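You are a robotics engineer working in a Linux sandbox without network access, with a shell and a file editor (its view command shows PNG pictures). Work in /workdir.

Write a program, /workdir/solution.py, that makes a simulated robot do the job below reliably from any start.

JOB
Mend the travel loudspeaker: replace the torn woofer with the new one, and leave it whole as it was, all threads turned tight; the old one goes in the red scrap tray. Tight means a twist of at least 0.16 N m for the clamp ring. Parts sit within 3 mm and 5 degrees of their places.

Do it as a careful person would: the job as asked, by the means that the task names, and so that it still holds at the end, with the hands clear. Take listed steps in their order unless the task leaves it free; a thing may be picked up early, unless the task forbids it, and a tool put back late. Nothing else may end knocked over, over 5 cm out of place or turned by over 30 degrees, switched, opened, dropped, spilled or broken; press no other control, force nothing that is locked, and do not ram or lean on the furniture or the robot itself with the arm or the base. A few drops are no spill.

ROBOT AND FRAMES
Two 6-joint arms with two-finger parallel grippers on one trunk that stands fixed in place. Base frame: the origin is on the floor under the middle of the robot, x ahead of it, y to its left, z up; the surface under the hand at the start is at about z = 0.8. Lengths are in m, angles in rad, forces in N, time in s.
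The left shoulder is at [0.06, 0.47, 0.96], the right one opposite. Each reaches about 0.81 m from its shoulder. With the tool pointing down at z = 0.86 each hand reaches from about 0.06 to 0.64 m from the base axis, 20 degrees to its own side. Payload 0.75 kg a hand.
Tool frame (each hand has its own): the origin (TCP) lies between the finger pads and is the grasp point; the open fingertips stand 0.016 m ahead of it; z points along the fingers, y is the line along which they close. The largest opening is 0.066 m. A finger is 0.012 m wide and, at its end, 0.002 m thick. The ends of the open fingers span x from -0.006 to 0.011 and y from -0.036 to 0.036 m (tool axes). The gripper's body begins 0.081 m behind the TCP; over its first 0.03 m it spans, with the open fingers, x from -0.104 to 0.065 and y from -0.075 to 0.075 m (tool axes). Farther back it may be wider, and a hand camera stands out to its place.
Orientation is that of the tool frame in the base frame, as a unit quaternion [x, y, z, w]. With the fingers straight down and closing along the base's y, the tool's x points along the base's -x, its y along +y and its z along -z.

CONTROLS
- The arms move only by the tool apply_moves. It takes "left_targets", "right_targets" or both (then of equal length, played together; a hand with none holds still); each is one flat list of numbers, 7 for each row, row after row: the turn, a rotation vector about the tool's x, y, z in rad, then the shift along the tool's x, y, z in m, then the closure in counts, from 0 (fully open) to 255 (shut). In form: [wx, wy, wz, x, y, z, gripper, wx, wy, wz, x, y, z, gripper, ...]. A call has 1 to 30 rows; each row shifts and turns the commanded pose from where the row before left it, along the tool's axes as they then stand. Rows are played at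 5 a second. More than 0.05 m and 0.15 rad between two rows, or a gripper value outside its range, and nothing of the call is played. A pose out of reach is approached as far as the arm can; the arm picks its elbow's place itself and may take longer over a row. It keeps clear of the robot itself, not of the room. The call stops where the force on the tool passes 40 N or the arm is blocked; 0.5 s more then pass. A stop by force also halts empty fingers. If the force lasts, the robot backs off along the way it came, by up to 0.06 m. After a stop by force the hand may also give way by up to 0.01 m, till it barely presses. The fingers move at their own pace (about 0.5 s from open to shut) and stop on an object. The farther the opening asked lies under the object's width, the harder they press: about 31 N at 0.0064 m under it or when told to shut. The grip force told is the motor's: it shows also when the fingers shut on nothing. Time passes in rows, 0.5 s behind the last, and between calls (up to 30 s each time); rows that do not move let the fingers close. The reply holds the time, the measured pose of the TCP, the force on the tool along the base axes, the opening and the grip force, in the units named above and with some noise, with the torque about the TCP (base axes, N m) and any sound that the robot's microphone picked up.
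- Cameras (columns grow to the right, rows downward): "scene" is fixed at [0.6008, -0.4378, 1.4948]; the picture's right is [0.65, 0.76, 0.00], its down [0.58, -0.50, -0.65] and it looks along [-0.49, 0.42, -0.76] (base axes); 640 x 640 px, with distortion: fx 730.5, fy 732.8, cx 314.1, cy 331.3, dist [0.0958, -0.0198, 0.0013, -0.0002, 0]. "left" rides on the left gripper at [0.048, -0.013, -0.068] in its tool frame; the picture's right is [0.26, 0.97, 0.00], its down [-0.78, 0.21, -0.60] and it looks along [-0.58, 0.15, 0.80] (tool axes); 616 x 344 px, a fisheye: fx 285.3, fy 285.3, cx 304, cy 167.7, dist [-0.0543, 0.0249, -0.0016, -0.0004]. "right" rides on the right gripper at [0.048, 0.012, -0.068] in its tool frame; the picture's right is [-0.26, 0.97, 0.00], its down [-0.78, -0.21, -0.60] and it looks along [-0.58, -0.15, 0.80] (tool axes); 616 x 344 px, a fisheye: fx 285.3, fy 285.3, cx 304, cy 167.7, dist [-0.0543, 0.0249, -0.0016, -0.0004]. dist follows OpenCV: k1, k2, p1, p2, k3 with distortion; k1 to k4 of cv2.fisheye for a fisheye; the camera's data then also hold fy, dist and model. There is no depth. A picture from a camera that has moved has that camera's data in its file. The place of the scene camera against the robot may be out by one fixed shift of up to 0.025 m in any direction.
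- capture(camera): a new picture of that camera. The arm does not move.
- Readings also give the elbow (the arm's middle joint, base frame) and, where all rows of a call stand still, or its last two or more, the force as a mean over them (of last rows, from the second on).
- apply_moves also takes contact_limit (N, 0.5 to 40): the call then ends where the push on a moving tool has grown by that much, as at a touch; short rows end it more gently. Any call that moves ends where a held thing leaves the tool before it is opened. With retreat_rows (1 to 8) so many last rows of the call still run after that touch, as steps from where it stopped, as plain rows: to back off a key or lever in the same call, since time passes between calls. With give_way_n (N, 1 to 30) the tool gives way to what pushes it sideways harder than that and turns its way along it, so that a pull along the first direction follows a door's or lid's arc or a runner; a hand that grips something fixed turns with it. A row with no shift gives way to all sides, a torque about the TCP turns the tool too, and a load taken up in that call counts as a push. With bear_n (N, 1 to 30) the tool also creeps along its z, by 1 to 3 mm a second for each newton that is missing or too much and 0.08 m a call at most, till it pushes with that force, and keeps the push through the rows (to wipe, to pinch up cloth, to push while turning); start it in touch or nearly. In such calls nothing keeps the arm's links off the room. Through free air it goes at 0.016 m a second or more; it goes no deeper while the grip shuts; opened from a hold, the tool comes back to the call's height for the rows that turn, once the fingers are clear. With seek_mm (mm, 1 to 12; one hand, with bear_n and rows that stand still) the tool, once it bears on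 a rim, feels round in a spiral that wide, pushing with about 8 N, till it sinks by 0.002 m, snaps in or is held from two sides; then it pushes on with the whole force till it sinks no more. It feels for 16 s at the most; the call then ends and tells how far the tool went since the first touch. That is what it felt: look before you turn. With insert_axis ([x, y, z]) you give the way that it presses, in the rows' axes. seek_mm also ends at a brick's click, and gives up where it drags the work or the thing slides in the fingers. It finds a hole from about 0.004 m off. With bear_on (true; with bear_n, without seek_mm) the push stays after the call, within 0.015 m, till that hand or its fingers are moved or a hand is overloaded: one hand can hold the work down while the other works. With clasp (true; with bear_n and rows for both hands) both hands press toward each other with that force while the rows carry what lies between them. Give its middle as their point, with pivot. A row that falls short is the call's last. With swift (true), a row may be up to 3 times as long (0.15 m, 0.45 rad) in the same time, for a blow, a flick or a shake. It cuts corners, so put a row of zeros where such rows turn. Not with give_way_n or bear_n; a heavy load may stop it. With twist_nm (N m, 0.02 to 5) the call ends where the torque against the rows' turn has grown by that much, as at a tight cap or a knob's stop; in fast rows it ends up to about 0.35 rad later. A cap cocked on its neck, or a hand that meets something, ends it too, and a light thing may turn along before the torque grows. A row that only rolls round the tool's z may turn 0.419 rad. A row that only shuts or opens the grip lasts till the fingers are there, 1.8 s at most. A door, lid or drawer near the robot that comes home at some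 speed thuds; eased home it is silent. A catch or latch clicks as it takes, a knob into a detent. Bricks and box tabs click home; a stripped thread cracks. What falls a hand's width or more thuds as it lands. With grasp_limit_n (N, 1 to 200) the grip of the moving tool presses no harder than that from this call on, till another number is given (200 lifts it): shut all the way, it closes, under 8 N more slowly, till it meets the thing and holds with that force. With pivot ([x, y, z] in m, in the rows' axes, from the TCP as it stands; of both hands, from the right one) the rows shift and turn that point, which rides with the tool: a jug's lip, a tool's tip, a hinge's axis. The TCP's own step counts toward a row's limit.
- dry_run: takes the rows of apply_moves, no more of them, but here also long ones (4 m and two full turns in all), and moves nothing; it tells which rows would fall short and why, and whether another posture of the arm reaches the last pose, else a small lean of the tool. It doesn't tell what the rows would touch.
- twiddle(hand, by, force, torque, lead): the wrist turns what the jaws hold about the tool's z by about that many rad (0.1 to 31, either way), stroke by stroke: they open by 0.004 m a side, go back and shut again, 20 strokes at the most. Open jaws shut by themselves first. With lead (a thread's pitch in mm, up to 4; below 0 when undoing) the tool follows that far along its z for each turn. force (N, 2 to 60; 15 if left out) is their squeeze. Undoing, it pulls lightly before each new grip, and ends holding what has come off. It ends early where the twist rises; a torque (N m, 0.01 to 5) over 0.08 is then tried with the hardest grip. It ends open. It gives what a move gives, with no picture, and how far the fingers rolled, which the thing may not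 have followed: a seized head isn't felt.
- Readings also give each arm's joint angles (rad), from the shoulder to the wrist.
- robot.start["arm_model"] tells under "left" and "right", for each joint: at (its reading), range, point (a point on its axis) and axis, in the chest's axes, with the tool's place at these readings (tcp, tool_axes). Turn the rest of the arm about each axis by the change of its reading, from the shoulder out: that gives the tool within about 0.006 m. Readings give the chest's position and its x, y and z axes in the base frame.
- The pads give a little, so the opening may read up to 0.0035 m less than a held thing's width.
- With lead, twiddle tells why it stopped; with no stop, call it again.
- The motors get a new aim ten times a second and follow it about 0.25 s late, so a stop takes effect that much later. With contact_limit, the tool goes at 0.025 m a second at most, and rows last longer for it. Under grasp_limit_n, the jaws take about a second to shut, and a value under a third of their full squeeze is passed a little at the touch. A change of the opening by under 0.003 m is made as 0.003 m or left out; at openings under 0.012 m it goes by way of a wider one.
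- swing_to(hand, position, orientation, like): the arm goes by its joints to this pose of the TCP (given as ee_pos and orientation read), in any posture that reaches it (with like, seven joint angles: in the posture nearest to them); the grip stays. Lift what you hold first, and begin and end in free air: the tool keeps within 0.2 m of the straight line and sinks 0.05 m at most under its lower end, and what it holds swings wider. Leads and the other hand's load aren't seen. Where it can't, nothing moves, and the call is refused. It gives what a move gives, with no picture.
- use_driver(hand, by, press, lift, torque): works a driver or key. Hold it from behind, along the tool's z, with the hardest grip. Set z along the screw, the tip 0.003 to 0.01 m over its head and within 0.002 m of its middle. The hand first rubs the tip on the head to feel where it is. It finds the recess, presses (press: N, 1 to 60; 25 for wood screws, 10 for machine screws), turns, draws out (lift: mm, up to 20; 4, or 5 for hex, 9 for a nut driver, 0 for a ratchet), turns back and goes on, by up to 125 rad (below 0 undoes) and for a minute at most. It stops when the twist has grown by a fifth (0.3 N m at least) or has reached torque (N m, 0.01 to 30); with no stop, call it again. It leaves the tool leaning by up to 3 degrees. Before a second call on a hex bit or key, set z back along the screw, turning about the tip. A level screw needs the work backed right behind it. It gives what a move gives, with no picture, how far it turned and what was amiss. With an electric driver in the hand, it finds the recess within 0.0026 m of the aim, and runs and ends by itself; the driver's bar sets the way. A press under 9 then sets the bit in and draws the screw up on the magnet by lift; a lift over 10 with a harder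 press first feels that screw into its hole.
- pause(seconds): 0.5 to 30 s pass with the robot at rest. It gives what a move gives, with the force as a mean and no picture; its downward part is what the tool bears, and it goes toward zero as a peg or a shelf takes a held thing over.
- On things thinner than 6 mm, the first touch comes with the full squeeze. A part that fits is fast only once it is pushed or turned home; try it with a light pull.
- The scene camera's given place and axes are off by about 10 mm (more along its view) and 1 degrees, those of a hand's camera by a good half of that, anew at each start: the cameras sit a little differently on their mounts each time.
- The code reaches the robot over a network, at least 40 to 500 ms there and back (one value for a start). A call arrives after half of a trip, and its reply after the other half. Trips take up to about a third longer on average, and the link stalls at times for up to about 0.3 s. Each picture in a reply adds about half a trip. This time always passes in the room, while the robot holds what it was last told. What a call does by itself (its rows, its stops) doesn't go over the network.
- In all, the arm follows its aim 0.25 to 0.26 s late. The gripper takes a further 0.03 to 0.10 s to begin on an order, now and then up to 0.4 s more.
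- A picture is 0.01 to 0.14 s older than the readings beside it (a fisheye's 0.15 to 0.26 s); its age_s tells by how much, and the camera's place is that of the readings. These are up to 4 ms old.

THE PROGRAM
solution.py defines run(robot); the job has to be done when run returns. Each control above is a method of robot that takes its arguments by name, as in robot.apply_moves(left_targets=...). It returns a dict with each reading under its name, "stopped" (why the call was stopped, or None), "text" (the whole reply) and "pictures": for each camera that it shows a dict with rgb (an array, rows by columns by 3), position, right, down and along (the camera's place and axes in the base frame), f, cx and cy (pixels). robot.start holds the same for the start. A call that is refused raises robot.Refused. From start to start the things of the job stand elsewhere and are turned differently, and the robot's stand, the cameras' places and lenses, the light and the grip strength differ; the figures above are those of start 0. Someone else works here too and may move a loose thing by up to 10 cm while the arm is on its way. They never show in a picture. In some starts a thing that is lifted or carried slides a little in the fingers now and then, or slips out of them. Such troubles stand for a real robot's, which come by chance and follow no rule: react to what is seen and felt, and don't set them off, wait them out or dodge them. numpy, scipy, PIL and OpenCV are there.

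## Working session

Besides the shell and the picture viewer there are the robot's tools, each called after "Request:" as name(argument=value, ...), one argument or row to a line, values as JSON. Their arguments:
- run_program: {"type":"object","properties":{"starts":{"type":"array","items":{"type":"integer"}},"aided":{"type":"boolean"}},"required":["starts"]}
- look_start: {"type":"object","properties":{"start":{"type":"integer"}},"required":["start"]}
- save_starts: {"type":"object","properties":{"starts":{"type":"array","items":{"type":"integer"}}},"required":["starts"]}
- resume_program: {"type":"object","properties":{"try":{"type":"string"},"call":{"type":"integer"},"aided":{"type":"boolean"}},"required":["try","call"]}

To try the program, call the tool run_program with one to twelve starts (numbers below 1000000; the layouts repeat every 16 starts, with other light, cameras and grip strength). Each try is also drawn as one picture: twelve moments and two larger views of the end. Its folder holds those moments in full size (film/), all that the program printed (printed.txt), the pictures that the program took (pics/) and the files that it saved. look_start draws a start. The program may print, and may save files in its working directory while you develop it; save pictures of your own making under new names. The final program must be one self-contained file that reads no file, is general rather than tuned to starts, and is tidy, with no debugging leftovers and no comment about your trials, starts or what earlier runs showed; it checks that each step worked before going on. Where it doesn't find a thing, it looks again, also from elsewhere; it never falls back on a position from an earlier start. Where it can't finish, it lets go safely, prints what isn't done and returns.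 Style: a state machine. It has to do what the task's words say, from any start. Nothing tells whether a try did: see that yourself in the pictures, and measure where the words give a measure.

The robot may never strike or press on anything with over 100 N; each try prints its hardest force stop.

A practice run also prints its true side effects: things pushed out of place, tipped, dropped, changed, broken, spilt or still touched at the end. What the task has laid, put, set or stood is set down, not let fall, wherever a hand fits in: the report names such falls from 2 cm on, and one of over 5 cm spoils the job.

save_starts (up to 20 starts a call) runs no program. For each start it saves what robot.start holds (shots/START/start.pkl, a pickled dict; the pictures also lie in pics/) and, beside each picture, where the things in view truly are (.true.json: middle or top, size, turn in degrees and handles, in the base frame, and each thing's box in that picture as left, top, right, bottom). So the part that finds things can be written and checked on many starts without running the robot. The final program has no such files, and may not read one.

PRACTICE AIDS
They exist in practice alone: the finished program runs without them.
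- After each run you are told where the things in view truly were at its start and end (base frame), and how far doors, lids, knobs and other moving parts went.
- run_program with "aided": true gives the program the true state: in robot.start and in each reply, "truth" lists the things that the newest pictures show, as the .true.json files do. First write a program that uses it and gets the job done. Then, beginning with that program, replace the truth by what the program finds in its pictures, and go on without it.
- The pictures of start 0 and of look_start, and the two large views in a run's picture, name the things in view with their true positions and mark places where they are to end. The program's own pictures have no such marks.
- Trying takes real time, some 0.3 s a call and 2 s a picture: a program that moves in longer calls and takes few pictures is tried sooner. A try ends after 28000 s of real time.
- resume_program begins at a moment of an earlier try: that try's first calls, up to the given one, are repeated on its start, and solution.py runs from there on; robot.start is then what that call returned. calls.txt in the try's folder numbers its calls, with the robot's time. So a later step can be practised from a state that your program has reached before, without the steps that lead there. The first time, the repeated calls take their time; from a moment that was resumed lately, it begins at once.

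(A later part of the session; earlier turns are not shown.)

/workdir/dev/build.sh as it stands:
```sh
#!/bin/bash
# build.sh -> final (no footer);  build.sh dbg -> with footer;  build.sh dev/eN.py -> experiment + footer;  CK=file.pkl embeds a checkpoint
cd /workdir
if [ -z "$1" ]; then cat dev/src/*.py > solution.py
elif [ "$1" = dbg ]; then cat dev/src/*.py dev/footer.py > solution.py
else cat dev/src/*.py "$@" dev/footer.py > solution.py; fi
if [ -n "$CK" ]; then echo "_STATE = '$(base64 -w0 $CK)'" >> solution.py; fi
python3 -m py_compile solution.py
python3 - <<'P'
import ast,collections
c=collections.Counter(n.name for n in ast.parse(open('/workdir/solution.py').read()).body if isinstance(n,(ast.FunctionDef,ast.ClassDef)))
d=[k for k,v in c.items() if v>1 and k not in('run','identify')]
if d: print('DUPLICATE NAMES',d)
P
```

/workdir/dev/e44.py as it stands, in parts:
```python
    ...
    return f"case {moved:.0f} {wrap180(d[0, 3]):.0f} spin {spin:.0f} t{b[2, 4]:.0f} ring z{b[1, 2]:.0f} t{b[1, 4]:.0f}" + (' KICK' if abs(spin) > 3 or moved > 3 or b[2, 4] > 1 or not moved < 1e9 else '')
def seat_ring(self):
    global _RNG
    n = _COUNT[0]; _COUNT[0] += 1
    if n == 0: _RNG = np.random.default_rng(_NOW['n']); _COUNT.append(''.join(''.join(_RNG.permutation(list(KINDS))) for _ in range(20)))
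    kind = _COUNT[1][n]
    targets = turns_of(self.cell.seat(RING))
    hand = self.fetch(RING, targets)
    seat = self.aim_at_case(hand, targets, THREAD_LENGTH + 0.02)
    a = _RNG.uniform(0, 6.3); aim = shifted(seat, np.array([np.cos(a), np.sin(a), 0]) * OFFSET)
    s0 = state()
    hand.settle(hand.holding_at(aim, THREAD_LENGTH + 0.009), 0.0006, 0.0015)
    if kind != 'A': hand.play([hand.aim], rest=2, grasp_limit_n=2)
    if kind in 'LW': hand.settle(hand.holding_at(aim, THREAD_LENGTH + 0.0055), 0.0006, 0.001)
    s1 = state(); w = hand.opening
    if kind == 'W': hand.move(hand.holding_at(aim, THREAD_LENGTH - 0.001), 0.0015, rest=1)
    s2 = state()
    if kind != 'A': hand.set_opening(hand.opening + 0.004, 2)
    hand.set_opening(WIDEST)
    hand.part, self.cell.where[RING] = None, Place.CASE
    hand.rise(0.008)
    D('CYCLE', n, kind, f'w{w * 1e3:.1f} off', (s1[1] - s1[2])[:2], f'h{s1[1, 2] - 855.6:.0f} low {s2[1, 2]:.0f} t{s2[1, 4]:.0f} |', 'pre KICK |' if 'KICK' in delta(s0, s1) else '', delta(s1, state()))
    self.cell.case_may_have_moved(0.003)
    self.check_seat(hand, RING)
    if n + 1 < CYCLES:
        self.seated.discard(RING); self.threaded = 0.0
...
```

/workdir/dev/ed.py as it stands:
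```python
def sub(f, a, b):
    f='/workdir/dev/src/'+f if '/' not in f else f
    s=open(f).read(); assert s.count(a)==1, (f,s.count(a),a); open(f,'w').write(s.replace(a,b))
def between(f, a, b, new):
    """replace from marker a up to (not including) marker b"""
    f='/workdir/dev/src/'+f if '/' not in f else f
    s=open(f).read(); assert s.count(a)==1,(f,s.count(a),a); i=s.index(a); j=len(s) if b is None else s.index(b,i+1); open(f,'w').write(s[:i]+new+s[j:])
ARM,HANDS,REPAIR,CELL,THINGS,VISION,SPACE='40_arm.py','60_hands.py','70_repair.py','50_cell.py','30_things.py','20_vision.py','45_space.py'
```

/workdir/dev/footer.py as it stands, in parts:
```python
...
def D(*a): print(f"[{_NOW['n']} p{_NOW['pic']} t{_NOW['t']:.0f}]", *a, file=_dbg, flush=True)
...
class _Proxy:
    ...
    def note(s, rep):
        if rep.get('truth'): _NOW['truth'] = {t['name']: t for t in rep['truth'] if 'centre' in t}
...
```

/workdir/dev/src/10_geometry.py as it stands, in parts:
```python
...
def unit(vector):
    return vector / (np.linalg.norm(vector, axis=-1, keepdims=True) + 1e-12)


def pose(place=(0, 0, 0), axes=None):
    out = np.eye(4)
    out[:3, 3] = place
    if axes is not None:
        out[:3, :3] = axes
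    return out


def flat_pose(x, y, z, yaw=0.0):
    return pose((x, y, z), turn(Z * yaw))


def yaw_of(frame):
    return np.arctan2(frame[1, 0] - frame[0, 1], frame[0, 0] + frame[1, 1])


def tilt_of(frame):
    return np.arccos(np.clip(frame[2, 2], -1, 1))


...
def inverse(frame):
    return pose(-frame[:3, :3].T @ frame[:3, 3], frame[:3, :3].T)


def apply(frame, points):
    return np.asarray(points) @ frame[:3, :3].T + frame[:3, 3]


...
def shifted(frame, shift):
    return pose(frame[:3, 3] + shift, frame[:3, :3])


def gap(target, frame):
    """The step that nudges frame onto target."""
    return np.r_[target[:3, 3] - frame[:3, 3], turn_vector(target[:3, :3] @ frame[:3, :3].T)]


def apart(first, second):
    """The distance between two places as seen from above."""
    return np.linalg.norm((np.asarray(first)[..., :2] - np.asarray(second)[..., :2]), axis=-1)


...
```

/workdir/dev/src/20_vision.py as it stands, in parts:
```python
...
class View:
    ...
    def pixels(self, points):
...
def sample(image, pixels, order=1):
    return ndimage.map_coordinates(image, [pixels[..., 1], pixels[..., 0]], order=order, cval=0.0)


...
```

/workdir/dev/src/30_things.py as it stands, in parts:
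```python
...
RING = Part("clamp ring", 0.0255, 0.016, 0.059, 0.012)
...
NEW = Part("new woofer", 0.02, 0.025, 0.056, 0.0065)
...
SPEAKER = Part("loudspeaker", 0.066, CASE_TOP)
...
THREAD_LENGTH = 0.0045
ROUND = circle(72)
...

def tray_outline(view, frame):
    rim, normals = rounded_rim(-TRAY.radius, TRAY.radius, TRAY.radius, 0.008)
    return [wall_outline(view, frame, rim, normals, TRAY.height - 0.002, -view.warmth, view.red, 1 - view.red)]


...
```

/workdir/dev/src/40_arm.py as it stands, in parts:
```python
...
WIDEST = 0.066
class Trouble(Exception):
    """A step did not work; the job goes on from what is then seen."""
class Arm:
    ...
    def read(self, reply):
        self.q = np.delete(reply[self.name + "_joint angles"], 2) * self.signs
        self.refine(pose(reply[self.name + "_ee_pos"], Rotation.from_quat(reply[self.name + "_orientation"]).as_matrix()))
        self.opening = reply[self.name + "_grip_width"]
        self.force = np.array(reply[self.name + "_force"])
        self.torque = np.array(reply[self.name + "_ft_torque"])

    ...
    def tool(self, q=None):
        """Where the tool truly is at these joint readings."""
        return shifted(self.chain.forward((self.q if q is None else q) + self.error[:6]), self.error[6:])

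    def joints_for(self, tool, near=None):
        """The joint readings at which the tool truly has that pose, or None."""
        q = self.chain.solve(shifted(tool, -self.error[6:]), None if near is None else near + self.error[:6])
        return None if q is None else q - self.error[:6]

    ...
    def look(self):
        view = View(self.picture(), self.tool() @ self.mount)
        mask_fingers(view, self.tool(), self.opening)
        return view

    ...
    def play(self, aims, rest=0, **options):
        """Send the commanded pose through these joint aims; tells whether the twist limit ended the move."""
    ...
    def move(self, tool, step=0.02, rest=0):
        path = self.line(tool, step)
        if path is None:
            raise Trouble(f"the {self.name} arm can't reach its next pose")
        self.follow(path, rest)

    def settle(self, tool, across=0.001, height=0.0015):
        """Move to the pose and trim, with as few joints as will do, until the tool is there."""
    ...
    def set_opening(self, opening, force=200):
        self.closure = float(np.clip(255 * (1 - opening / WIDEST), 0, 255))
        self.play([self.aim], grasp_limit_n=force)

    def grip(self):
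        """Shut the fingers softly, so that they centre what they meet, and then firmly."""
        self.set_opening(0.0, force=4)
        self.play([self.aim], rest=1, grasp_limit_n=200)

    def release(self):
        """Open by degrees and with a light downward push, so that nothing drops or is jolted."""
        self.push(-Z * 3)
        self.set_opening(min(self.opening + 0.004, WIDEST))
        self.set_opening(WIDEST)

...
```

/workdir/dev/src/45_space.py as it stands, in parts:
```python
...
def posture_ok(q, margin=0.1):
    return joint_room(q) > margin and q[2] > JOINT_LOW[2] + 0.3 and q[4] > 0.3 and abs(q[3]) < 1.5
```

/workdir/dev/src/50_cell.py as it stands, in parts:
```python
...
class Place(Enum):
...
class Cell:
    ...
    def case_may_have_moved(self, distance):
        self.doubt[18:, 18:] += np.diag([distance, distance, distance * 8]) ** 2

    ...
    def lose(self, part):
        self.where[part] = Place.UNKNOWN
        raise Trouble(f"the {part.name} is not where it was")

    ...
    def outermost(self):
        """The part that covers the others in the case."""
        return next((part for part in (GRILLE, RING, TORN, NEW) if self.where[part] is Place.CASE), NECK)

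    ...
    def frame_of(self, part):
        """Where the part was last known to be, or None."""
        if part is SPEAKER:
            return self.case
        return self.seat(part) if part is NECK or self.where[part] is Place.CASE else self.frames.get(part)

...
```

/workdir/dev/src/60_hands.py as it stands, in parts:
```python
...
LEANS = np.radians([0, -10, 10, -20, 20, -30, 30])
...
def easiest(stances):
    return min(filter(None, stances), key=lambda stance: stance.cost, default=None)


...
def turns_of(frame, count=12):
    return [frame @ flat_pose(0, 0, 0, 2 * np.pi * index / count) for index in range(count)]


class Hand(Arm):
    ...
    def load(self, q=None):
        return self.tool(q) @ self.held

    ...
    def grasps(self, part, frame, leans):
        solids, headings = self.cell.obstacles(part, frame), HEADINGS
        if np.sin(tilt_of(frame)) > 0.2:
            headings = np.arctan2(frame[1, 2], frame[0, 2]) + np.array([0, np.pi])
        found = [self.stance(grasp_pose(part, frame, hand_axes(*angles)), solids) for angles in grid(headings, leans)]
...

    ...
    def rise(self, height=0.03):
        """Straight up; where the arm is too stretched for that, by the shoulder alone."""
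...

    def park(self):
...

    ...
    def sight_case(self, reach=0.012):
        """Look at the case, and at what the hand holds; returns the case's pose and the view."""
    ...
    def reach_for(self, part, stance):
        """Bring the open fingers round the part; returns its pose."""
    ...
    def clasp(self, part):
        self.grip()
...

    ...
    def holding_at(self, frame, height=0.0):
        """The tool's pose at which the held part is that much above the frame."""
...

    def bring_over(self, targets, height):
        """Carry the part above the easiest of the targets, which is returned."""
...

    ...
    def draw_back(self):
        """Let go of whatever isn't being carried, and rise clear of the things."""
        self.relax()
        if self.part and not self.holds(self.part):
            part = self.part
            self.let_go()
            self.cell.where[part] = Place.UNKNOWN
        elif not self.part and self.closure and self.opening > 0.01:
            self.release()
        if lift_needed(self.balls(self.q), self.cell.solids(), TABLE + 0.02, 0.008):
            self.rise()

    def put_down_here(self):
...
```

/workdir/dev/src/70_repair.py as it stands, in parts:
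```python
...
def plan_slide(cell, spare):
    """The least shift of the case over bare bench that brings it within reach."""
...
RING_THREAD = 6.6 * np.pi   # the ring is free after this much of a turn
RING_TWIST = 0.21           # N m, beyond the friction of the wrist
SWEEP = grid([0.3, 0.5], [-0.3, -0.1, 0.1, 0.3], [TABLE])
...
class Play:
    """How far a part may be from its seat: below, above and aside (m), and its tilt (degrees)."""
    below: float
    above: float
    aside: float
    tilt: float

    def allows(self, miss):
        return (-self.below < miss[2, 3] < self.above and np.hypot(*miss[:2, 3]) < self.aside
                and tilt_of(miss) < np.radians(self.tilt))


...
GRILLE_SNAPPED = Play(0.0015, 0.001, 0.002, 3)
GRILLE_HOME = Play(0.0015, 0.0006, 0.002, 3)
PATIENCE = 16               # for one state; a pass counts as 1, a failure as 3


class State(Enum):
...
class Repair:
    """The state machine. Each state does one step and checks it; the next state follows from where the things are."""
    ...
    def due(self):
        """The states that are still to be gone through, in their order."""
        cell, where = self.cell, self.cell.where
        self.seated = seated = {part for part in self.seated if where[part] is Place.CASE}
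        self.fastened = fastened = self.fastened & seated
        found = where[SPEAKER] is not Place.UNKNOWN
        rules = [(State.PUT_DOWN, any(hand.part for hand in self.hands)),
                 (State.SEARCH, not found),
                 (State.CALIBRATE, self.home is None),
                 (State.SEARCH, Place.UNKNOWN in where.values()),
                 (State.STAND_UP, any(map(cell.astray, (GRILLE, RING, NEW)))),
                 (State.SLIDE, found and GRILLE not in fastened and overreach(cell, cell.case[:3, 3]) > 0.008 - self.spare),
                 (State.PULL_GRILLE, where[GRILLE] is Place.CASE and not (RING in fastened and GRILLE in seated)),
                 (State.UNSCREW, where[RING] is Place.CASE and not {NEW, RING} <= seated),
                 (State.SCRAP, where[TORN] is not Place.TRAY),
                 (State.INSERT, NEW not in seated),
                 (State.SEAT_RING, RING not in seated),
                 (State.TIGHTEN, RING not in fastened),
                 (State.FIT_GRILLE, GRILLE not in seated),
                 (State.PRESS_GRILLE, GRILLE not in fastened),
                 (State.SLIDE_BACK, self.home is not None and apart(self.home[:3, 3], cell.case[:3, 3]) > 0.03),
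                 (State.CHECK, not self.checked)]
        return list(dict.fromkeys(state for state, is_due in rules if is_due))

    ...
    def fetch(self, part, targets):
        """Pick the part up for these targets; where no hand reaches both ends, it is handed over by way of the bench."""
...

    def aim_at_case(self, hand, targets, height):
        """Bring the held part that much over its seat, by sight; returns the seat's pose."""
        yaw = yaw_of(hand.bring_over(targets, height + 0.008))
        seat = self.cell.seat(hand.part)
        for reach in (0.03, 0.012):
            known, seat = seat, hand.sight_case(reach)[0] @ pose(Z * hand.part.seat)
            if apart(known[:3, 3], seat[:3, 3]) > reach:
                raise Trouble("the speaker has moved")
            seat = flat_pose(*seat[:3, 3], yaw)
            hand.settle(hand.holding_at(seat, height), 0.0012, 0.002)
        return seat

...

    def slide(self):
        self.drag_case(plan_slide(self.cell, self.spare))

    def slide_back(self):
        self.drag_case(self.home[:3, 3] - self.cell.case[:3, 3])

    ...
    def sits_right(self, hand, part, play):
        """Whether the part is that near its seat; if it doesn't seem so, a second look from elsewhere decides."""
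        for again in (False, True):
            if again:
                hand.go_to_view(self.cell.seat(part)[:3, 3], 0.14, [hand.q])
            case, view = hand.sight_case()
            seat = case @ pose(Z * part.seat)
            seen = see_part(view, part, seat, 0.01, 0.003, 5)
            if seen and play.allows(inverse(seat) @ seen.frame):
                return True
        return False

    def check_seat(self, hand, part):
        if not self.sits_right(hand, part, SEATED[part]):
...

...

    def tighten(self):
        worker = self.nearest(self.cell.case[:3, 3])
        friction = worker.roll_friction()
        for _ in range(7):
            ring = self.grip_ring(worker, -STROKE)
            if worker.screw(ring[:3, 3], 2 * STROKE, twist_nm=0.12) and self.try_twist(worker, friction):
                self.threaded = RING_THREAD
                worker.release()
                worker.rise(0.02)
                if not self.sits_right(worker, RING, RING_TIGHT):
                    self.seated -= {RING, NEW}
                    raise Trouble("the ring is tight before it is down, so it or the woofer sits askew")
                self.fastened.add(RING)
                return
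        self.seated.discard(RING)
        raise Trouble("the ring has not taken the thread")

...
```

```bash
cd /workdir; cat dev/src/10_geometry.py | sed -n 1,153p; cat dev/src/35_strays.py | sed -n 1,205p
```

```text
# ---------------------------------------------------------------- poses

X, Y, Z = np.eye(3)
HEADINGS = np.radians(np.arange(0, 360, 15))


def turn(vector):
    return Rotation.from_rotvec(np.array(vector, float)).as_matrix()


def turn_vector(matrix):
    return Rotation.from_matrix(matrix).as_rotvec()


def unit(vector):
    return vector / (np.linalg.norm(vector, axis=-1, keepdims=True) + 1e-12)


def pose(place=(0, 0, 0), axes=None):
    out = np.eye(4)
    out[:3, 3] = place
    if axes is not None:
        out[:3, :3] = axes
    return out


def flat_pose(x, y, z, yaw=0.0):
    return pose((x, y, z), turn(Z * yaw))


def yaw_of(frame):
    return np.arctan2(frame[1, 0] - frame[0, 1], frame[0, 0] + frame[1, 1])


def tilt_of(frame):
    return np.arccos(np.clip(frame[2, 2], -1, 1))


def levelled(frame):
    return flat_pose(*frame[:3, 3], yaw_of(frame))


def placed(point, axes, local):
    """The frame with these axes whose own point `local` lies at `point`."""
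    return pose(point - axes @ local, axes)


def inverse(frame):
    return pose(-frame[:3, :3].T @ frame[:3, 3], frame[:3, :3].T)


def apply(frame, points):
    return np.asarray(points) @ frame[:3, :3].T + frame[:3, 3]


def nudge(frame, step):
    """The frame shifted by step[:3] and turned about its origin by step[3:], in outer axes."""
    return pose(frame[:3, 3] + step[:3], turn(step[3:]) @ frame[:3, :3])


def shifted(frame, shift):
    return pose(frame[:3, 3] + shift, frame[:3, :3])


def gap(target, frame):
    """The step that nudges frame onto target."""
    return np.r_[target[:3, 3] - frame[:3, 3], turn_vector(target[:3, :3] @ frame[:3, :3].T)]


def apart(first, second):
    """The distance between two places as seen from above."""
    return np.linalg.norm((np.asarray(first)[..., :2] - np.asarray(second)[..., :2]), axis=-1)


def wrap(angle, period=2 * np.pi):
    return (angle + period / 2) % period - period / 2


def circle(count):
    angles = np.arange(count) * 2 * np.pi / count
    return np.c_[np.cos(angles), np.sin(angles), np.zeros(count)]


# ---------------------------------------------------------------- arm kinematics

UPPER_ARM = np.array([0.0595, 0.0, 0.3])
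FOREARM = 0.3
WRIST_TO_TCP = 0.2
JOINT_LOW = np.array([-3.054, -1.815, 0.196, -3.054, -1.832, -3.054])
JOINT_HIGH = np.array([3.054, 1.221, 3.106, 3.054, 2.199, 3.054])


def about_y(angle):
    c, s = np.cos(angle), np.sin(angle)
    return np.array([[c, 0, s], [0, 1, 0], [-s, 0, c]])


def about_z(angle):
    c, s = np.cos(angle), np.sin(angle)
    return np.array([[c, -s, 0], [s, c, 0], [0, 0, 1]])


class Chain:
    """One arm's geometry. All joints count about +z or +y, whichever the side."""

    def __init__(self, shoulder):
        self.shoulder = np.array(shoulder)

    def links(self, q):
        """Tool pose, and a point on and the direction of each joint's axis."""
        base = about_z(q[0])
        upper = base @ about_y(q[1])
        fore = upper @ about_y(q[2])
        rolled = fore @ about_z(q[3])
        hand = rolled @ about_y(q[4]) @ about_z(q[5])
        elbow = self.shoulder + upper @ UPPER_ARM
        wrist = elbow + fore[:, 2] * FOREARM
        points = np.array([self.shoulder, self.shoulder, elbow, wrist, wrist, wrist])
        axes = np.array([Z, base[:, 1], base[:, 1], fore[:, 2], rolled[:, 1], hand[:, 2]])
        return pose(wrist + hand[:, 2] * WRIST_TO_TCP, hand), points, axes

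    def forward(self, q):
        return self.links(q)[0]

    def jacobian(self, q, point=None):
        tool, points, axes = self.links(q)
        point = tool[:3, 3] if point is None else point
        return np.vstack([np.cross(axes, point - points).T, axes.T])

    def solve(self, tool, near=None):
        """Elbow-up joint angles, in the wrist posture nearest to `near`; None beyond reach."""
        reach = tool[:3, 3] - tool[:3, 2] * WRIST_TO_TCP - self.shoulder
        distance, upper = np.linalg.norm(reach), np.linalg.norm(UPPER_ARM)
        bend = (distance ** 2 - upper ** 2 - FOREARM ** 2) / (2 * upper * FOREARM)
        if abs(bend) >= 1:
            return None
        bend, offset = np.arccos(bend), np.arctan2(UPPER_ARM[0], UPPER_ARM[2])
        waist = np.arctan2(reach[1], reach[0])
        lean = (np.arctan2(np.hypot(*reach[:2]), reach[2]) - offset
                - np.arctan2(FOREARM * np.sin(bend), upper + FOREARM * np.cos(bend)))
        elbow = bend + offset
        hand = (about_z(waist) @ about_y(lean + elbow)).T @ tool[:3, :3]
        roll, pitch = np.arctan2(hand[1, 2], hand[0, 2]), np.arccos(np.clip(hand[2, 2], -1, 1))
        spin = np.arctan2(hand[2, 1], -hand[2, 0])
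        if abs(wrap(roll - (0.0 if near is None else near[3]))) > np.pi / 2:
            roll, pitch, spin = wrap(roll + np.pi), -pitch, wrap(spin + np.pi)
        q = np.array([waist, lean, elbow, roll, pitch, spin])
        return q if near is None else near + wrap(q - near)


def joint_room(q):
    """How far the nearest joint is from the end of its range."""
    return -1.0 if q is None else min((q - JOINT_LOW).min(), (JOINT_HIGH - q).min())


# ---------------------------------------------------------------- parts in any pose
# A part is a solid of revolution. Each band of its profile runs on to a corner (radius, depth in mm) and has a look.

WOOFER_BODY = [(20, 0, "black"), (20, 6, "black"), (14, 15, "black"), (13, 15.2, "metal"), (13, 24.8, "metal"), (0, 25, "metal")]
PROFILES = {GRILLE: [(0, 0.2, None), (25, 0, "holes"), (29, 0.2, "metal"), (29, 20.5, "metal"), (27, 20.3, "metal"),
                     (27, 2, "metal"), (0, 1.8, "holes")],
            RING: [(17.2, 0.2, None), (25.5, 0, "orange"), (25.5, 16, "knurl"), (22.4, 15.8, "orange"), (22.4, 3.2, "knurl"),
                   (17.2, 3, "knurl"), (17.2, 0.2, "knurl")],
            NEW: [(0, 0, None), (5.7, 1.7, "black"), (14.25, 1.5, "yellow"), *WOOFER_BODY],
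            TORN: [(0, 1.7, None), (15, 1.5, "paper"), *WOOFER_BODY]}
TELLING = {GRILLE: ["holes"], RING: ["orange"], NEW: ["black", "yellow"], TORN: ["black"]}
LEAST_MATCH = {GRILLE: (0.17, -0.3), RING: (0.2, -0.03), NEW: (0.0, -0.03), TORN: (0.0, -0.03)}
LINES = (np.ones((1, 11)), np.ones((11, 1)), np.eye(9), np.eye(9)[::-1])
BENCH_EDGE = 0.2
MAGNET_RADIUS = 0.0143     # as the fingers meet it, next to the basket
RESTING_TILTS = np.radians([0, 67, 90, 180])
ALL_AXES = np.concatenate([circle(int(32 * np.sin(tilt)) + 1) * np.sin(tilt) + Z * np.cos(tilt) for tilt in np.linspace(0, np.pi, 17)])
MAP_STEP = 0.004
MAP_SHAPE = (140, 260)
MAP = grid(*(np.arange(count) * MAP_STEP for count in MAP_SHAPE), [0.0]) + [0.16, -0.52, TABLE]     # points all over the bench


def evidence(view, look):
    """For each pixel, how far it speaks for (up to 1) or against (down to -1) a surface with that look."""
    brightness = view.smooth.max(0)
    if look in ("orange", "yellow"):
        return 2 * getattr(view, look) - 1
    if look == "knurl":
        return np.maximum(2 * view.orange - 1, view.dull * (1 - view.teal) * (1 - view.red) - 1.1)
    if look == "holes":
        blue = view.colour[..., 2]
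        around = np.min([cv2.morphologyEx(blue, cv2.MORPH_CLOSE, line.astype(np.uint8)) for line in LINES], axis=0)
        return 2 * ramp(cv2.blur((around - blue) / (around + 0.1), (11, 11)), 0.012, 0.04) * (1 - view.teal) * (1 - view.red) - 1
    plain = ramp(view.saturation, 0.45, 0.3) * (1 - view.teal)
    if look == "black":
        return 2 * plain * ramp(brightness, 0.75, 0.35) - 1
    if look == "paper":
        return plain * (1 + 0.6 * ramp(brightness, 0.95, 0.75)) - 1
    return plain * (0.95 + 0.2 * ramp(brightness, 1.0, 0.8)) - 1


def first_band(profile, eyes, rays):
    """The number of the band that each ray meets first, or 0; eyes and rays are in the part's frame, in mm."""
    (ex, ey, ez), (rx, ry, rz) = np.moveaxis(eyes, -1, 0), np.moveaxis(rays, -1, 0)
    flat, cross, aside = rx * rx + ry * ry, ex * rx + ey * ry, ex * ex + ey * ey
    nearest, band = np.full(rx.shape, np.inf), np.zeros(rx.shape, int)
    for index, ((r0, d0, _), (r1, d1, _)) in enumerate(zip(profile, profile[1:]), 1):
        slope = (r1 - r0) / (d0 - d1)
        radius, growth = r0 + slope * (ez + d0), slope * rz
        a, b = flat - growth * growth, cross - radius * growth
        square = b * b - a * (aside - radius * radius)
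        root = np.sqrt(np.abs(square))
        for distance in ((-b - root) / a, (-b + root) / a):
            hit = (square > 0) & (distance < nearest) & (abs(ez + distance * rz + (d0 + d1) / 2) < abs(d1 - d0) / 2)
            nearest[hit], band[hit] = distance[hit], index
    return band


def axes_along(up):
    """Axes with this z, and with a level y; for one direction or a stack of them."""
    side = unit(np.cross(Z, up) + Y * 1e-9)
    return np.stack([np.cross(side, up), side, up], -1)


def extent(part, up):
    """How far the part reaches below and above the middle of its top face, when its axis points along `up`."""
    radii, depths = np.array([corner[:2] for corner in PROFILES[part]]).T * 1e-3
    rise, lean = np.asarray(up)[..., 2:], np.linalg.norm(np.asarray(up)[..., :2], axis=-1, keepdims=True)
    return (radii * lean + depths * rise).max(-1), (radii * lean - depths * rise).max(-1)


def middle_of(part, frame):
    return apply(frame, -Z * part.height / 2)


def upright(frame):
    return tilt_of(frame) < np.radians(12)


def foot_of(part, frame):
    """The height of the part's lowest point."""
    return frame[2, 3] - extent(part, frame[:3, 2])[0]


def on_case(part, frame):
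    return foot_of(part, frame) > TABLE + 0.028


def resting(part, point, tilt=0.0):
    """The poses, all round, in which the part rests on the point with that tilt."""
    poses = []
    for heading, signed in grid(HEADINGS, [tilt, -tilt]) if tilt else grid(HEADINGS[::2], [0.0]):
        axes = about_z(heading) @ about_y(signed)
        poses.append(pose(point + axes[:, 2] * [1, 1, 0] * part.height / 2 + Z * extent(part, axes[:, 2])[0], axes))
    return poses


class Window:
    """A square bundle of a view's rays round a point, with what their pixels say for each look of a part and for edges."""

    def __init__(self, view, part, point, half, count):
        self.part, self.point, self.count, self.pitch = part, point, count, 2 * half / (count - 1)
        self.eye = view.frame[:3, 3]
        self.axes = axes_along(unit(point - self.eye))
        points = apply(pose(point, self.axes), grid(*[np.linspace(-half, half, count)] * 2, [0.0]))
        self.rays, pixels = unit(points - self.eye), view.pixels(points).reshape(count, count, 2)
        blur = 0.45 * self.pitch * view.focal[0] / np.linalg.norm(point - self.eye)
        looks = list(dict.fromkeys(look for _, _, look in PROFILES[part]))
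        self.faces = np.array([looks.index(look) for _, _, look in PROFILES[part]])
        votes = [sample(cv2.GaussianBlur(evidence(view, look), (0, 0), blur), pixels) for look in looks[1:]]
        shades = np.log([sample(cv2.GaussianBlur(shade, (0, 0), blur), pixels) + 0.1 for shade in cv2.split(view.colour)])
        steps = [np.tanh(np.linalg.norm(shades - np.roll(shades, -1, axis), axis=0) / 0.5) - 0.35 for axis in (1, 2)]
        self.shown = view.shows(pixels) * sample(view.clear, pixels)
        self.images = np.r_[np.minimum(votes, 0.4), steps] * self.shown
        size = part.radius / self.pitch
        self.weights = np.r_[np.full(len(votes), 1 / (np.pi * size ** 2)), [1 / (8 * size)] * 2]

    def layers(self, middles, ups):
        """For each pose of the part, where its looks and its edges would show."""
        axes = axes_along(ups)
        eyes = np.einsum("hi,hij->hj", self.eye - middles - ups * self.part.height / 2, axes)[:, None] * 1e3
        faces = self.faces[first_band(PROFILES[self.part], eyes, self.rays @ axes)].reshape(-1, self.count, self.count)
        return np.stack([faces == face for face in range(1, self.faces.max() + 1)]
                        + [faces != np.roll(faces, -1, axis) for axis in (1, 2)], 1)

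    def score(self, middles, ups):
        return (self.layers(middles, ups) * self.images).sum((2, 3)) @ self.weights

    def scan(self, middles, ups):
        """Rough scores for many places (columns) with each axis (rows), got by sliding its layers over the window."""
        layers = self.layers(self.point, ups)[..., ::-1, ::-1] * self.weights[:, None, None]
        maps = signal.fftconvolve(layers, self.images[None], "same", axes=(2, 3)).sum(1)
        cells = (middles - self.point) @ self.axes[:, :2] / self.pitch + self.count // 2
        return np.array([sample(image.T, places) for image, places in zip(maps, cells)])

    def match(self, middle, up):
        """The mean vote for the part's looks, and the vote for its edges that holds on three quarters of its sides."""
        layers = self.layers(middle[None], up[None])[0]
        cells = np.indices(layers.shape[1:]).T - np.mean(np.nonzero(layers[:-2].any(0)), axis=1)
        sectors = (np.angle(cells @ [1, 1j]).T * 4 / np.pi).round().astype(int) % 8
        votes, weights = layers * self.images, layers * self.shown + 1e-6
        edges, counts = (np.bincount(sectors.ravel(), image[-2:].sum(0).ravel(), 8) for image in (votes, weights))
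        return votes[:-2].sum() / weights[:-2].sum(), np.sort((edges - 0.3) / (counts + 3))[2]


def locate(views, part, guess, reach, any_tilt=True):
    """The pose within about `reach` of the guess, resting on what that rests on, that best explains the views; or None."""
    centre = middle_of(part, guess)
    low, high = (TABLE + 0.03, TABLE + 0.06) if on_case(part, guess) else (foot_of(part, guess),) * 2

    def rest_height(ups):
        return extent(part, ups)[0] - ups[:, 2] * part.height / 2

    def leaning(ups):
        return 0.2 * np.minimum(abs(np.arccos(ups[:, 2:].clip(-1, 1)) - RESTING_TILTS).min(1), 0.25)

    ups = ALL_AXES if any_tilt else guess[None, :3, 2]
    places = grid(centre[0] + span(reach, 0.002), centre[1] + span(reach, 0.002), np.arange(low, high + 0.001, 0.007))
    places = places[places[:, 0] > min(BENCH_EDGE, centre[0])]
    middles = places + Z * rest_height(ups)[:, None, None]
    scores = np.mean([Window(view, part, centre, 1.3 * part.radius + reach, 49).scan(middles, ups) for view in views], axis=0)
    best = np.argsort(leaning(ups) - scores.max(1))[:30]
    middles, ups = middles[best, scores[best].argmax(1)], ups[best]
    windows = [Window(view, part, middles[0], 1.3 * part.radius + 0.008, 41) for view in views]
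    random = np.random.default_rng(0)
    for stage, scatter in enumerate(0.7 ** np.arange(6)):
        picks = random.integers(len(middles), size=200)
        middles = np.r_[middles, middles[picks] + random.normal(0, 0.002 * scatter, (len(picks), 3))]
        ups = np.r_[ups, unit(ups[picks] + random.normal(0, (0.12 if any_tilt else 0.03) * scatter, (len(picks), 3)))]
        foot = middles[:, 2] - rest_height(ups)
        score = np.mean([window.score(middles, ups) for window in windows], axis=0)
        best = np.argsort(20 * abs(foot - foot.clip(low, high)) + leaning(ups) - score)[:20 - 3 * stage]
        middles, ups = middles[best], ups[best]
    match = np.mean([window.match(middles[0], ups[0]) for window in windows], axis=0)
    return placed(middles[0], axes_along(ups[0]), -Z * part.height / 2) if all(match > LEAST_MATCH[part]) else None


def identify(views, part, guess):
    """The pose of a part that may lie anyhow: from its sharp marks where its top faces up, else from its whole shape."""
    frame = locate(views, part, guess, 0.025)
    rough = guess if frame is None else frame
    if part is TORN or (part is RING and tilt_of(rough) > 0.7):
        return frame
    starts = [pose(middle_of(part, rough) + Z * part.height / 2)] + [rough] * bool(0.1 < tilt_of(rough) < 0.7)
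    for view in views:
        for start in starts:
            seen = see_part(view, part, start, 0.012, 0.003, 6)
            if seen and seen.share > 0.75 and seen.frame[2, 3] > TABLE + part.height - 0.007:
                return seen.frame
    return frame


def likely_places(view, part):
    """Points on the bench at which the view shows a patch of the part's size and look."""
    points = MAP + Z * 0.015
    pixels = view.pixels(points)
    image = cv2.GaussianBlur(np.max([evidence(view, look) for look in TELLING[part]], axis=0), (0, 0), 1.0)
    shown = (view.shows(pixels) * sample(view.clear, pixels)).reshape(MAP_SHAPE)
    plan, size = sample(image, pixels).reshape(MAP_SHAPE) * shown, part.radius / MAP_STEP
    inner, outer = (ndimage.gaussian_filter(plan, width) / (ndimage.gaussian_filter(shown, width) + 0.05)
                    for width in (0.7 * size, 2 * size))
    patch = (inner - outer) * shown
    return points[((patch == ndimage.maximum_filter(patch, int(2 * size))) & (patch > 0.25)).ravel()]
```

```bash
cd /workdir; cp -r dev/src dev/src_v068; python3 - <<'E'
exec(open('dev/ed.py').read())
# grip limit helper
sub(ARM,'''        self.set_opening(0.0, force=4)
        self.play([self.aim], rest=1, grasp_limit_n=200)
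''','''        self.set_opening(0.0, force=4)
        self.squeeze()
''')
sub(ARM,'''    def grip(self):
''','''    def squeeze(self, force=200):
        self.play([self.aim], rest=1, grasp_limit_n=force)

    def grip(self):
''')
sub(HANDS,'''            self.cell.where[part] = Place.UNKNOWN
        elif not self.part and self.closure and self.opening > 0.01:
            self.release()
''','''            self.cell.where[part] = Place.UNKNOWN
        elif self.part:
            self.squeeze()
        elif self.closure and self.opening > 0.01:
            self.release()
''')
between(REPAIR,'    def aim_at_case(self','    def slide(self):','''    def sight_seat(self, hand, yaw, reach):
        """The seat of the held part, by sight, turned to that yaw."""
        known, seat = self.cell.seat(hand.part), hand.sight_case(reach)[0] @ pose(Z * hand.part.seat)
        if apart(known[:3, 3], seat[:3, 3]) > reach:
            raise Trouble("the speaker has moved")
        return flat_pose(*seat[:3, 3], yaw)

    def aim_at_case(self, hand, targets, height):
        """Bring the held part that much over its seat, by sight; returns the seat's pose."""
        yaw = yaw_of(hand.bring_over(targets, height + 0.008))
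        for reach in (0.03, 0.012):
            seat = self.sight_seat(hand, yaw, reach)
            hand.settle(hand.holding_at(seat, height), 0.0012, 0.002)
        return seat

    def drag_case(self, goal):
        """Slide the case over the bench to that pose, by its outermost part."""
        cell, part = self.cell, self.cell.outermost()
        way = goal @ inverse(cell.case)
        stance = easiest(grasp for hand in self.hands for grasp in hand.grasps(part, cell.frame_of(part), LEANS)
                         if posture_ok(hand.joints_for(way @ grasp.tool, grasp.q)))
        if stance is None:
            raise Trouble("no hand can slide the speaker")
        hand = stance.hand
        hand.other.park()
        hand.reach_for(part, stance)
        hand.clasp(part)
        held = inverse(hand.tool()) @ cell.case
        beyond = 0.003 * unit(gap(goal, cell.case)[:3])
        try:
            hand.move(shifted(goal, beyond) @ inverse(held), 0.005, rest=1)
        finally:
            cell.note(SPEAKER, hand.tool() @ held)
        hand.release()
        hand.rise()
        cell.sight_case(hand, hand.look(), 0.03)

''')
sub(REPAIR,'self.drag_case(plan_slide(self.cell, self.spare))','self.drag_case(shifted(self.cell.case, plan_slide(self.cell, self.spare)))')
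sub(REPAIR,'self.drag_case(self.home[:3, 3] - self.cell.case[:3, 3])','self.drag_case(self.home)')
sub(REPAIR,'''(State.SLIDE_BACK, self.home is not None and apart(self.home[:3, 3], cell.case[:3, 3]) > 0.03),''','''(State.SLIDE_BACK, self.home is not None and not AT_HOME.allows(inverse(self.home) @ cell.case)),''')
sub(REPAIR,'''    """How far a part may be from its seat: below, above and aside (m), and its tilt (degrees)."""
    below: float
    above: float
    aside: float
    tilt: float

    def allows(self, miss):
        return (-self.below < miss[2, 3] < self.above and np.hypot(*miss[:2, 3]) < self.aside
                and tilt_of(miss) < np.radians(self.tilt))
''','''    """How far a thing may be from its place: below, above and aside (m), and its tilt and turn (degrees)."""
    below: float
    above: float
    aside: float
    tilt: float
    turn: float = 360

    def allows(self, miss):
        return (-self.below < miss[2, 3] < self.above and np.hypot(*miss[:2, 3]) < self.aside
                and tilt_of(miss) < np.radians(self.tilt) and abs(yaw_of(miss)) < np.radians(self.turn))
''')
sub(REPAIR,'''GRILLE_HOME = Play(0.0015, 0.0006, 0.002, 3)
''','''GRILLE_HOME = Play(0.0015, 0.0006, 0.002, 3)
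AT_HOME = Play(0.01, 0.01, 0.03, 5, 22)
''')
sub(REPAIR,'''            if seen and play.allows(inverse(seat) @ seen.frame):
                return True
''','''            if seen and play.allows(inverse(seat) @ seen.frame):
                if part is RING and not shows_cone(view, case @ pose(Z * NEW.seat)):
                    self.cell.lose(NEW)
                return True
''')
between(REPAIR,'    def seat_ring(self):','    def tighten(self):','''    def seat_ring(self):
        """The ring is eased out of a light grip just over the neck, so that it finds the start of the thread by itself."""
        targets = turns_of(self.cell.seat(RING))
        hand = self.fetch(RING, targets)
        seat = self.aim_at_case(hand, targets, THREAD_LENGTH + 0.02)
        hand.settle(hand.holding_at(seat, RING_RELEASE), 0.0006, 0.0015)
        hand.squeeze(2)
        for _ in range(3):
            seat = self.sight_seat(hand, yaw_of(seat), 0.008)
            if apart(seat[:3, 3], hand.load()[:3, 3]) < 0.0006:
                break
            hand.settle(hand.holding_at(seat, RING_RELEASE), 0.0005, 0.0015)
        hand.set_opening(hand.opening + 0.004, 2)
        hand.set_opening(WIDEST)
        hand.part, self.cell.where[RING] = None, Place.CASE
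        hand.rise(0.008)
        self.cell.case_may_have_moved(0.003)
        self.check_seat(hand, RING)

''')
sub(REPAIR,'''RING_TWIST = 0.21 ''','''RING_RELEASE = THREAD_LENGTH + 0.0088
RING_TWIST = 0.21 ''')
sub(THINGS,'''def tray_outline(view, frame):''','''def shows_cone(view, frame):
    """Whether the new woofer's yellow cone is there."""
    return sample(view.yellow, view.pixels(apply(frame, ROUND * 0.009 - Z * 0.0015))).mean() > 0.25


def tray_outline(view, frame):''')
E
cat >> dev/footer.py <<'E'
_seat = Repair.sight_seat
def _seat2(s, hand, yaw, reach):
    r = _seat(s, hand, yaw, reach); D('seat', hand.part.name, gap(hand.load(), r)[:3] * 1e3, 'w', hand.opening); return r
Repair.sight_seat = _seat2
E
dev/build.sh dbg; cat dev/sum.sh dev/ev.sh
```

```text
#!/bin/bash
# sum.sh RUN : states (short), prints and sounds of each start
for d in /workdir/runs/$1*; do echo "== $(basename $d): $(grep -E '=====|PRINT|heard|Traceback|Error' $d/dbg.txt | sed -E "s/^\[([0-9]+) p[0-9]+ t[0-9]+\] /\1 /; s/===== ([A-Z_]+).*/\1/; s/ +>> [a-z_]+ \['heard: /(/; s/'\]/)/; s/PRINT /!/" | cut -c1-110 | tr '\n' ' ')"; done
#!/bin/bash
# ev.sh RUN_startN [pattern] : states, prints and notable events
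grep -E "${2:-=====|PRINT|>>|Error|Traceback}" /workdir/runs/$1/dbg.txt | sed 's/  */ /g; s/\[ /[/g; s/ \]/]/g; s/; the commanded pose is now the measured one//; s/loudspeaker/spk/' | cut -c1-${W:-200}
```

Request:
run_program(
  starts=[18,22,25,29],
  aided=true,
)

```text
start 18: the program ran to its end; ended at 645 s after 407 calls; force stops 0; side effects: none; picture: runs/077_start18/film.png
truly, at the start (base frame, m): travel loudspeaker middle [0.403, -0.09, 0.824], turned -89.0 degrees; new woofer middle [0.324, -0.035, 0.812], turned -145.0 degrees; clamp ring middle [0.403, -0.059, 0.851], turned -89.0 degrees; round grille middle [0.403, -0.059, 0.852], turned -89.0 degrees; torn woofer middle [0.403, -0.059, 0.843], turned -89.0 degrees; red scrap tray top [0.32, 0.127, 0.804], turned 135.0 degrees; scrap tray middle [0.32, 0.127, 0.812], turned 135.0 degrees; index card middle [0.59, 0.215, 0.801], turned 0.0 degrees; screw tray middle [0.6, -0.355, 0.804], turned -90.0 degrees; battery link middle [0.624, -0.389, 0.804], turned -82.0 degrees; fault note middle [0.66, 0.07, 0.802], turned -82.0 degrees; bottom cover middle [0.651, -0.05, 0.802], turned -88.0 degrees; rubber stamp middle [0.695, 0.185, 0.833], turned -90.0 degrees; right-channel speaker middle [0.702, -0.342, 0.805], turned -90.0 degrees
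truly, at the end (base frame, m): travel loudspeaker middle [0.404, -0.09, 0.824], turned -89.0 degrees; new woofer middle [0.404, -0.058, 0.843], turned -146.0 degrees; clamp ring middle [0.404, -0.059, 0.851], turned 34.0 degrees; round grille middle [0.404, -0.059, 0.852], turned -89.0 degrees; torn woofer middle [0.321, 0.128, 0.816], turned -150.0 degrees; red scrap tray top [0.32, 0.127, 0.804], turned 135.0 degrees; screw tray middle [0.6, -0.355, 0.804], turned -90.0 degrees; battery link middle [0.624, -0.389, 0.804], turned -82.0 degrees; laptop middle [0.663, -0.65, 0.813], turned -90.0 degrees; scrap tray middle [0.32, 0.127, 0.812], turned 135.0 degrees; index card middle [0.59, 0.215, 0.801], turned 0.0 degrees; laptop lid middle [0.661, -0.65, 0.802], turned to -0.0 degrees (shut 0.0, open 125.0); right-channel speaker middle [0.702, -0.342, 0.805], turned -90.0 degrees; port board middle [0.732, -0.492, 0.817], turned -90.0 degrees
truly, parts that move: laptop lid turns from 0 (shut) to 125 (open) degrees: -0 at the start, -0 to -0 on the way, -0 at the end; glue drying box power key slides from 0 (shut) to 2 (open) mm: -0 at the start, -0 to -0 on the way, -0 at the end
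put the torn woofer in the scrap tray: the fingers have not closed on the torn woofer
The loudspeaker is mended.

start 22: the program ran to its end; ended at 708 s after 427 calls; force stops 1, the hardest at 40 N; side effects: none; picture: runs/077_start22/film.png
truly, at the start (base frame, m): travel loudspeaker middle [0.36, -0.161, 0.824], turned -75.0 degrees; new woofer middle [0.262, -0.065, 0.812], turned 167.0 degrees; clamp ring middle [0.352, -0.132, 0.851], turned -75.0 degrees; round grille middle [0.352, -0.132, 0.852], turned -75.0 degrees; torn woofer middle [0.352, -0.132, 0.843], turned -75.0 degrees; red scrap tray top [0.326, 0.034, 0.804], turned 96.0 degrees; scrap tray middle [0.326, 0.034, 0.812], turned 96.0 degrees; screw tray middle [0.55, -0.355, 0.804], turned -90.0 degrees; battery link middle [0.574, -0.389, 0.804], turned -82.0 degrees; bottom cover middle [0.601, -0.05, 0.802], turned -88.0 degrees; right-channel speaker middle [0.652, -0.342, 0.805], turned -90.0 degrees; fault note middle [0.61, 0.07, 0.802], turned -82.0 degrees; index card middle [0.54, 0.215, 0.801], turned 0.0 degrees; rubber stamp middle [0.645, 0.185, 0.833], turned -90.0 degrees; port board middle [0.682, -0.492, 0.817], turned -90.0 degrees; five point driver middle [0.775, -0.331, 0.872], turned -90.0 degrees
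truly, at the end (base frame, m): travel loudspeaker middle [0.36, -0.159, 0.824], turned -78.0 degrees; new woofer middle [0.353, -0.129, 0.843], turned -116.0 degrees; clamp ring middle [0.353, -0.129, 0.851], turned -16.0 degrees; round grille middle [0.353, -0.129, 0.852], turned -75.0 degrees; torn woofer middle [0.327, 0.036, 0.816], turned -33.0 degrees; red scrap tray top [0.326, 0.034, 0.804], turned 96.0 degrees; screw tray middle [0.55, -0.355, 0.804], turned -90.0 degrees; battery link middle [0.574, -0.389, 0.804], turned -82.0 degrees; laptop middle [0.613, -0.65, 0.813], turned -90.0 degrees; index card middle [0.54, 0.215, 0.801], turned 0.0 degrees; laptop lid middle [0.611, -0.65, 0.802], turned to -0.0 degrees (shut 0.0, open 125.0); port board middle [0.682, -0.492, 0.817], turned -90.0 degrees; right-channel speaker middle [0.652, -0.342, 0.805], turned -90.0 degrees; left-channel speaker middle [0.634, -0.703, 0.825], turned -59.0 degrees
truly, parts that move: laptop lid turns from 0 (shut) to 125 (open) degrees: -0 at the start, -0 to -0 on the way, -0 at the end; glue drying box power key slides from 0 (shut) to 2 (open) mm: -0 at the start, -0 to -0 on the way, -0 at the end
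put the torn woofer in the scrap tray: the right arm was stopped in row 9 (right hand): the held thing left the tool
set the grille on: the right arm was stopped in row 1 (right hand): the force on the tool passed its limit at 40 N (the readings are from after the stop)
The loudspeaker is mended.

start 25: the program ran to its end; ended at 889 s after 478 calls; force stops 0; side effects: none; picture: runs/077_start25/film.png
truly, at the start (base frame, m): travel loudspeaker middle [0.503, 0.066, 0.824], turned -94.0 degrees; new woofer middle [0.41, -0.143, 0.812], turned 23.0 degrees; clamp ring middle [0.505, 0.097, 0.851], turned -94.0 degrees; round grille middle [0.505, 0.097, 0.852], turned -94.0 degrees; torn woofer middle [0.505, 0.097, 0.843], turned -94.0 degrees; red scrap tray top [0.39, 0.19, 0.804], turned -87.0 degrees; scrap tray middle [0.39, 0.19, 0.812], turned -87.0 degrees; bottom cover middle [0.701, -0.05, 0.802], turned -88.0 degrees; fault note middle [0.71, 0.07, 0.802], turned -82.0 degrees
truly, at the end (base frame, m): travel loudspeaker middle [0.49, 0.074, 0.824], turned -95.0 degrees; new woofer middle [0.493, 0.105, 0.843], turned 22.0 degrees; clamp ring middle [0.493, 0.105, 0.851], turned 9.0 degrees; round grille middle [0.493, 0.105, 0.852], turned -95.0 degrees; torn woofer middle [0.392, 0.189, 0.816], turned -68.0 degrees; red scrap tray top [0.39, 0.19, 0.804], turned -87.0 degrees; scrap tray middle [0.39, 0.19, 0.812], turned -87.0 degrees; screw tray middle [0.65, -0.355, 0.804], turned -90.0 degrees; laptop middle [0.713, -0.65, 0.813], turned -90.0 degrees
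truly, parts that move: glue drying box power key slides from 0 (shut) to 2 (open) mm: -0 at the start, -0 to -0 on the way, -0 at the end
set the grille on: the loudspeaker is not where it was
The loudspeaker is mended.

start 29: the program ran to its end; ended at 781 s after 415 calls; force stops 0; side effects: none; picture: runs/077_start29/film.png
truly, at the start (base frame, m): travel loudspeaker middle [0.495, -0.091, 0.824], turned -46.0 degrees; new woofer middle [0.378, -0.041, 0.812], turned 29.0 degrees; clamp ring middle [0.474, -0.068, 0.851], turned -46.0 degrees; round grille middle [0.474, -0.068, 0.852], turned -46.0 degrees; torn woofer middle [0.474, -0.068, 0.843], turned -46.0 degrees; red scrap tray top [0.475, 0.15, 0.804], turned 71.0 degrees; scrap tray middle [0.475, 0.15, 0.812], turned 71.0 degrees; index card middle [0.69, 0.215, 0.801], turned 0.0 degrees
truly, at the end (base frame, m): travel loudspeaker middle [0.49, -0.097, 0.824], turned -42.0 degrees; new woofer middle [0.467, -0.076, 0.843], turned -40.0 degrees; clamp ring middle [0.466, -0.076, 0.851], turned -61.0 degrees; round grille middle [0.466, -0.076, 0.852], turned -41.0 degrees; torn woofer middle [0.476, 0.148, 0.816], turned 31.0 degrees; red scrap tray top [0.476, 0.15, 0.804], turned 71.0 degrees; scrap tray middle [0.476, 0.15, 0.812], turned 71.0 degrees; screw tray middle [0.7, -0.355, 0.804], turned -90.0 degrees
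The loudspeaker is mended.
```

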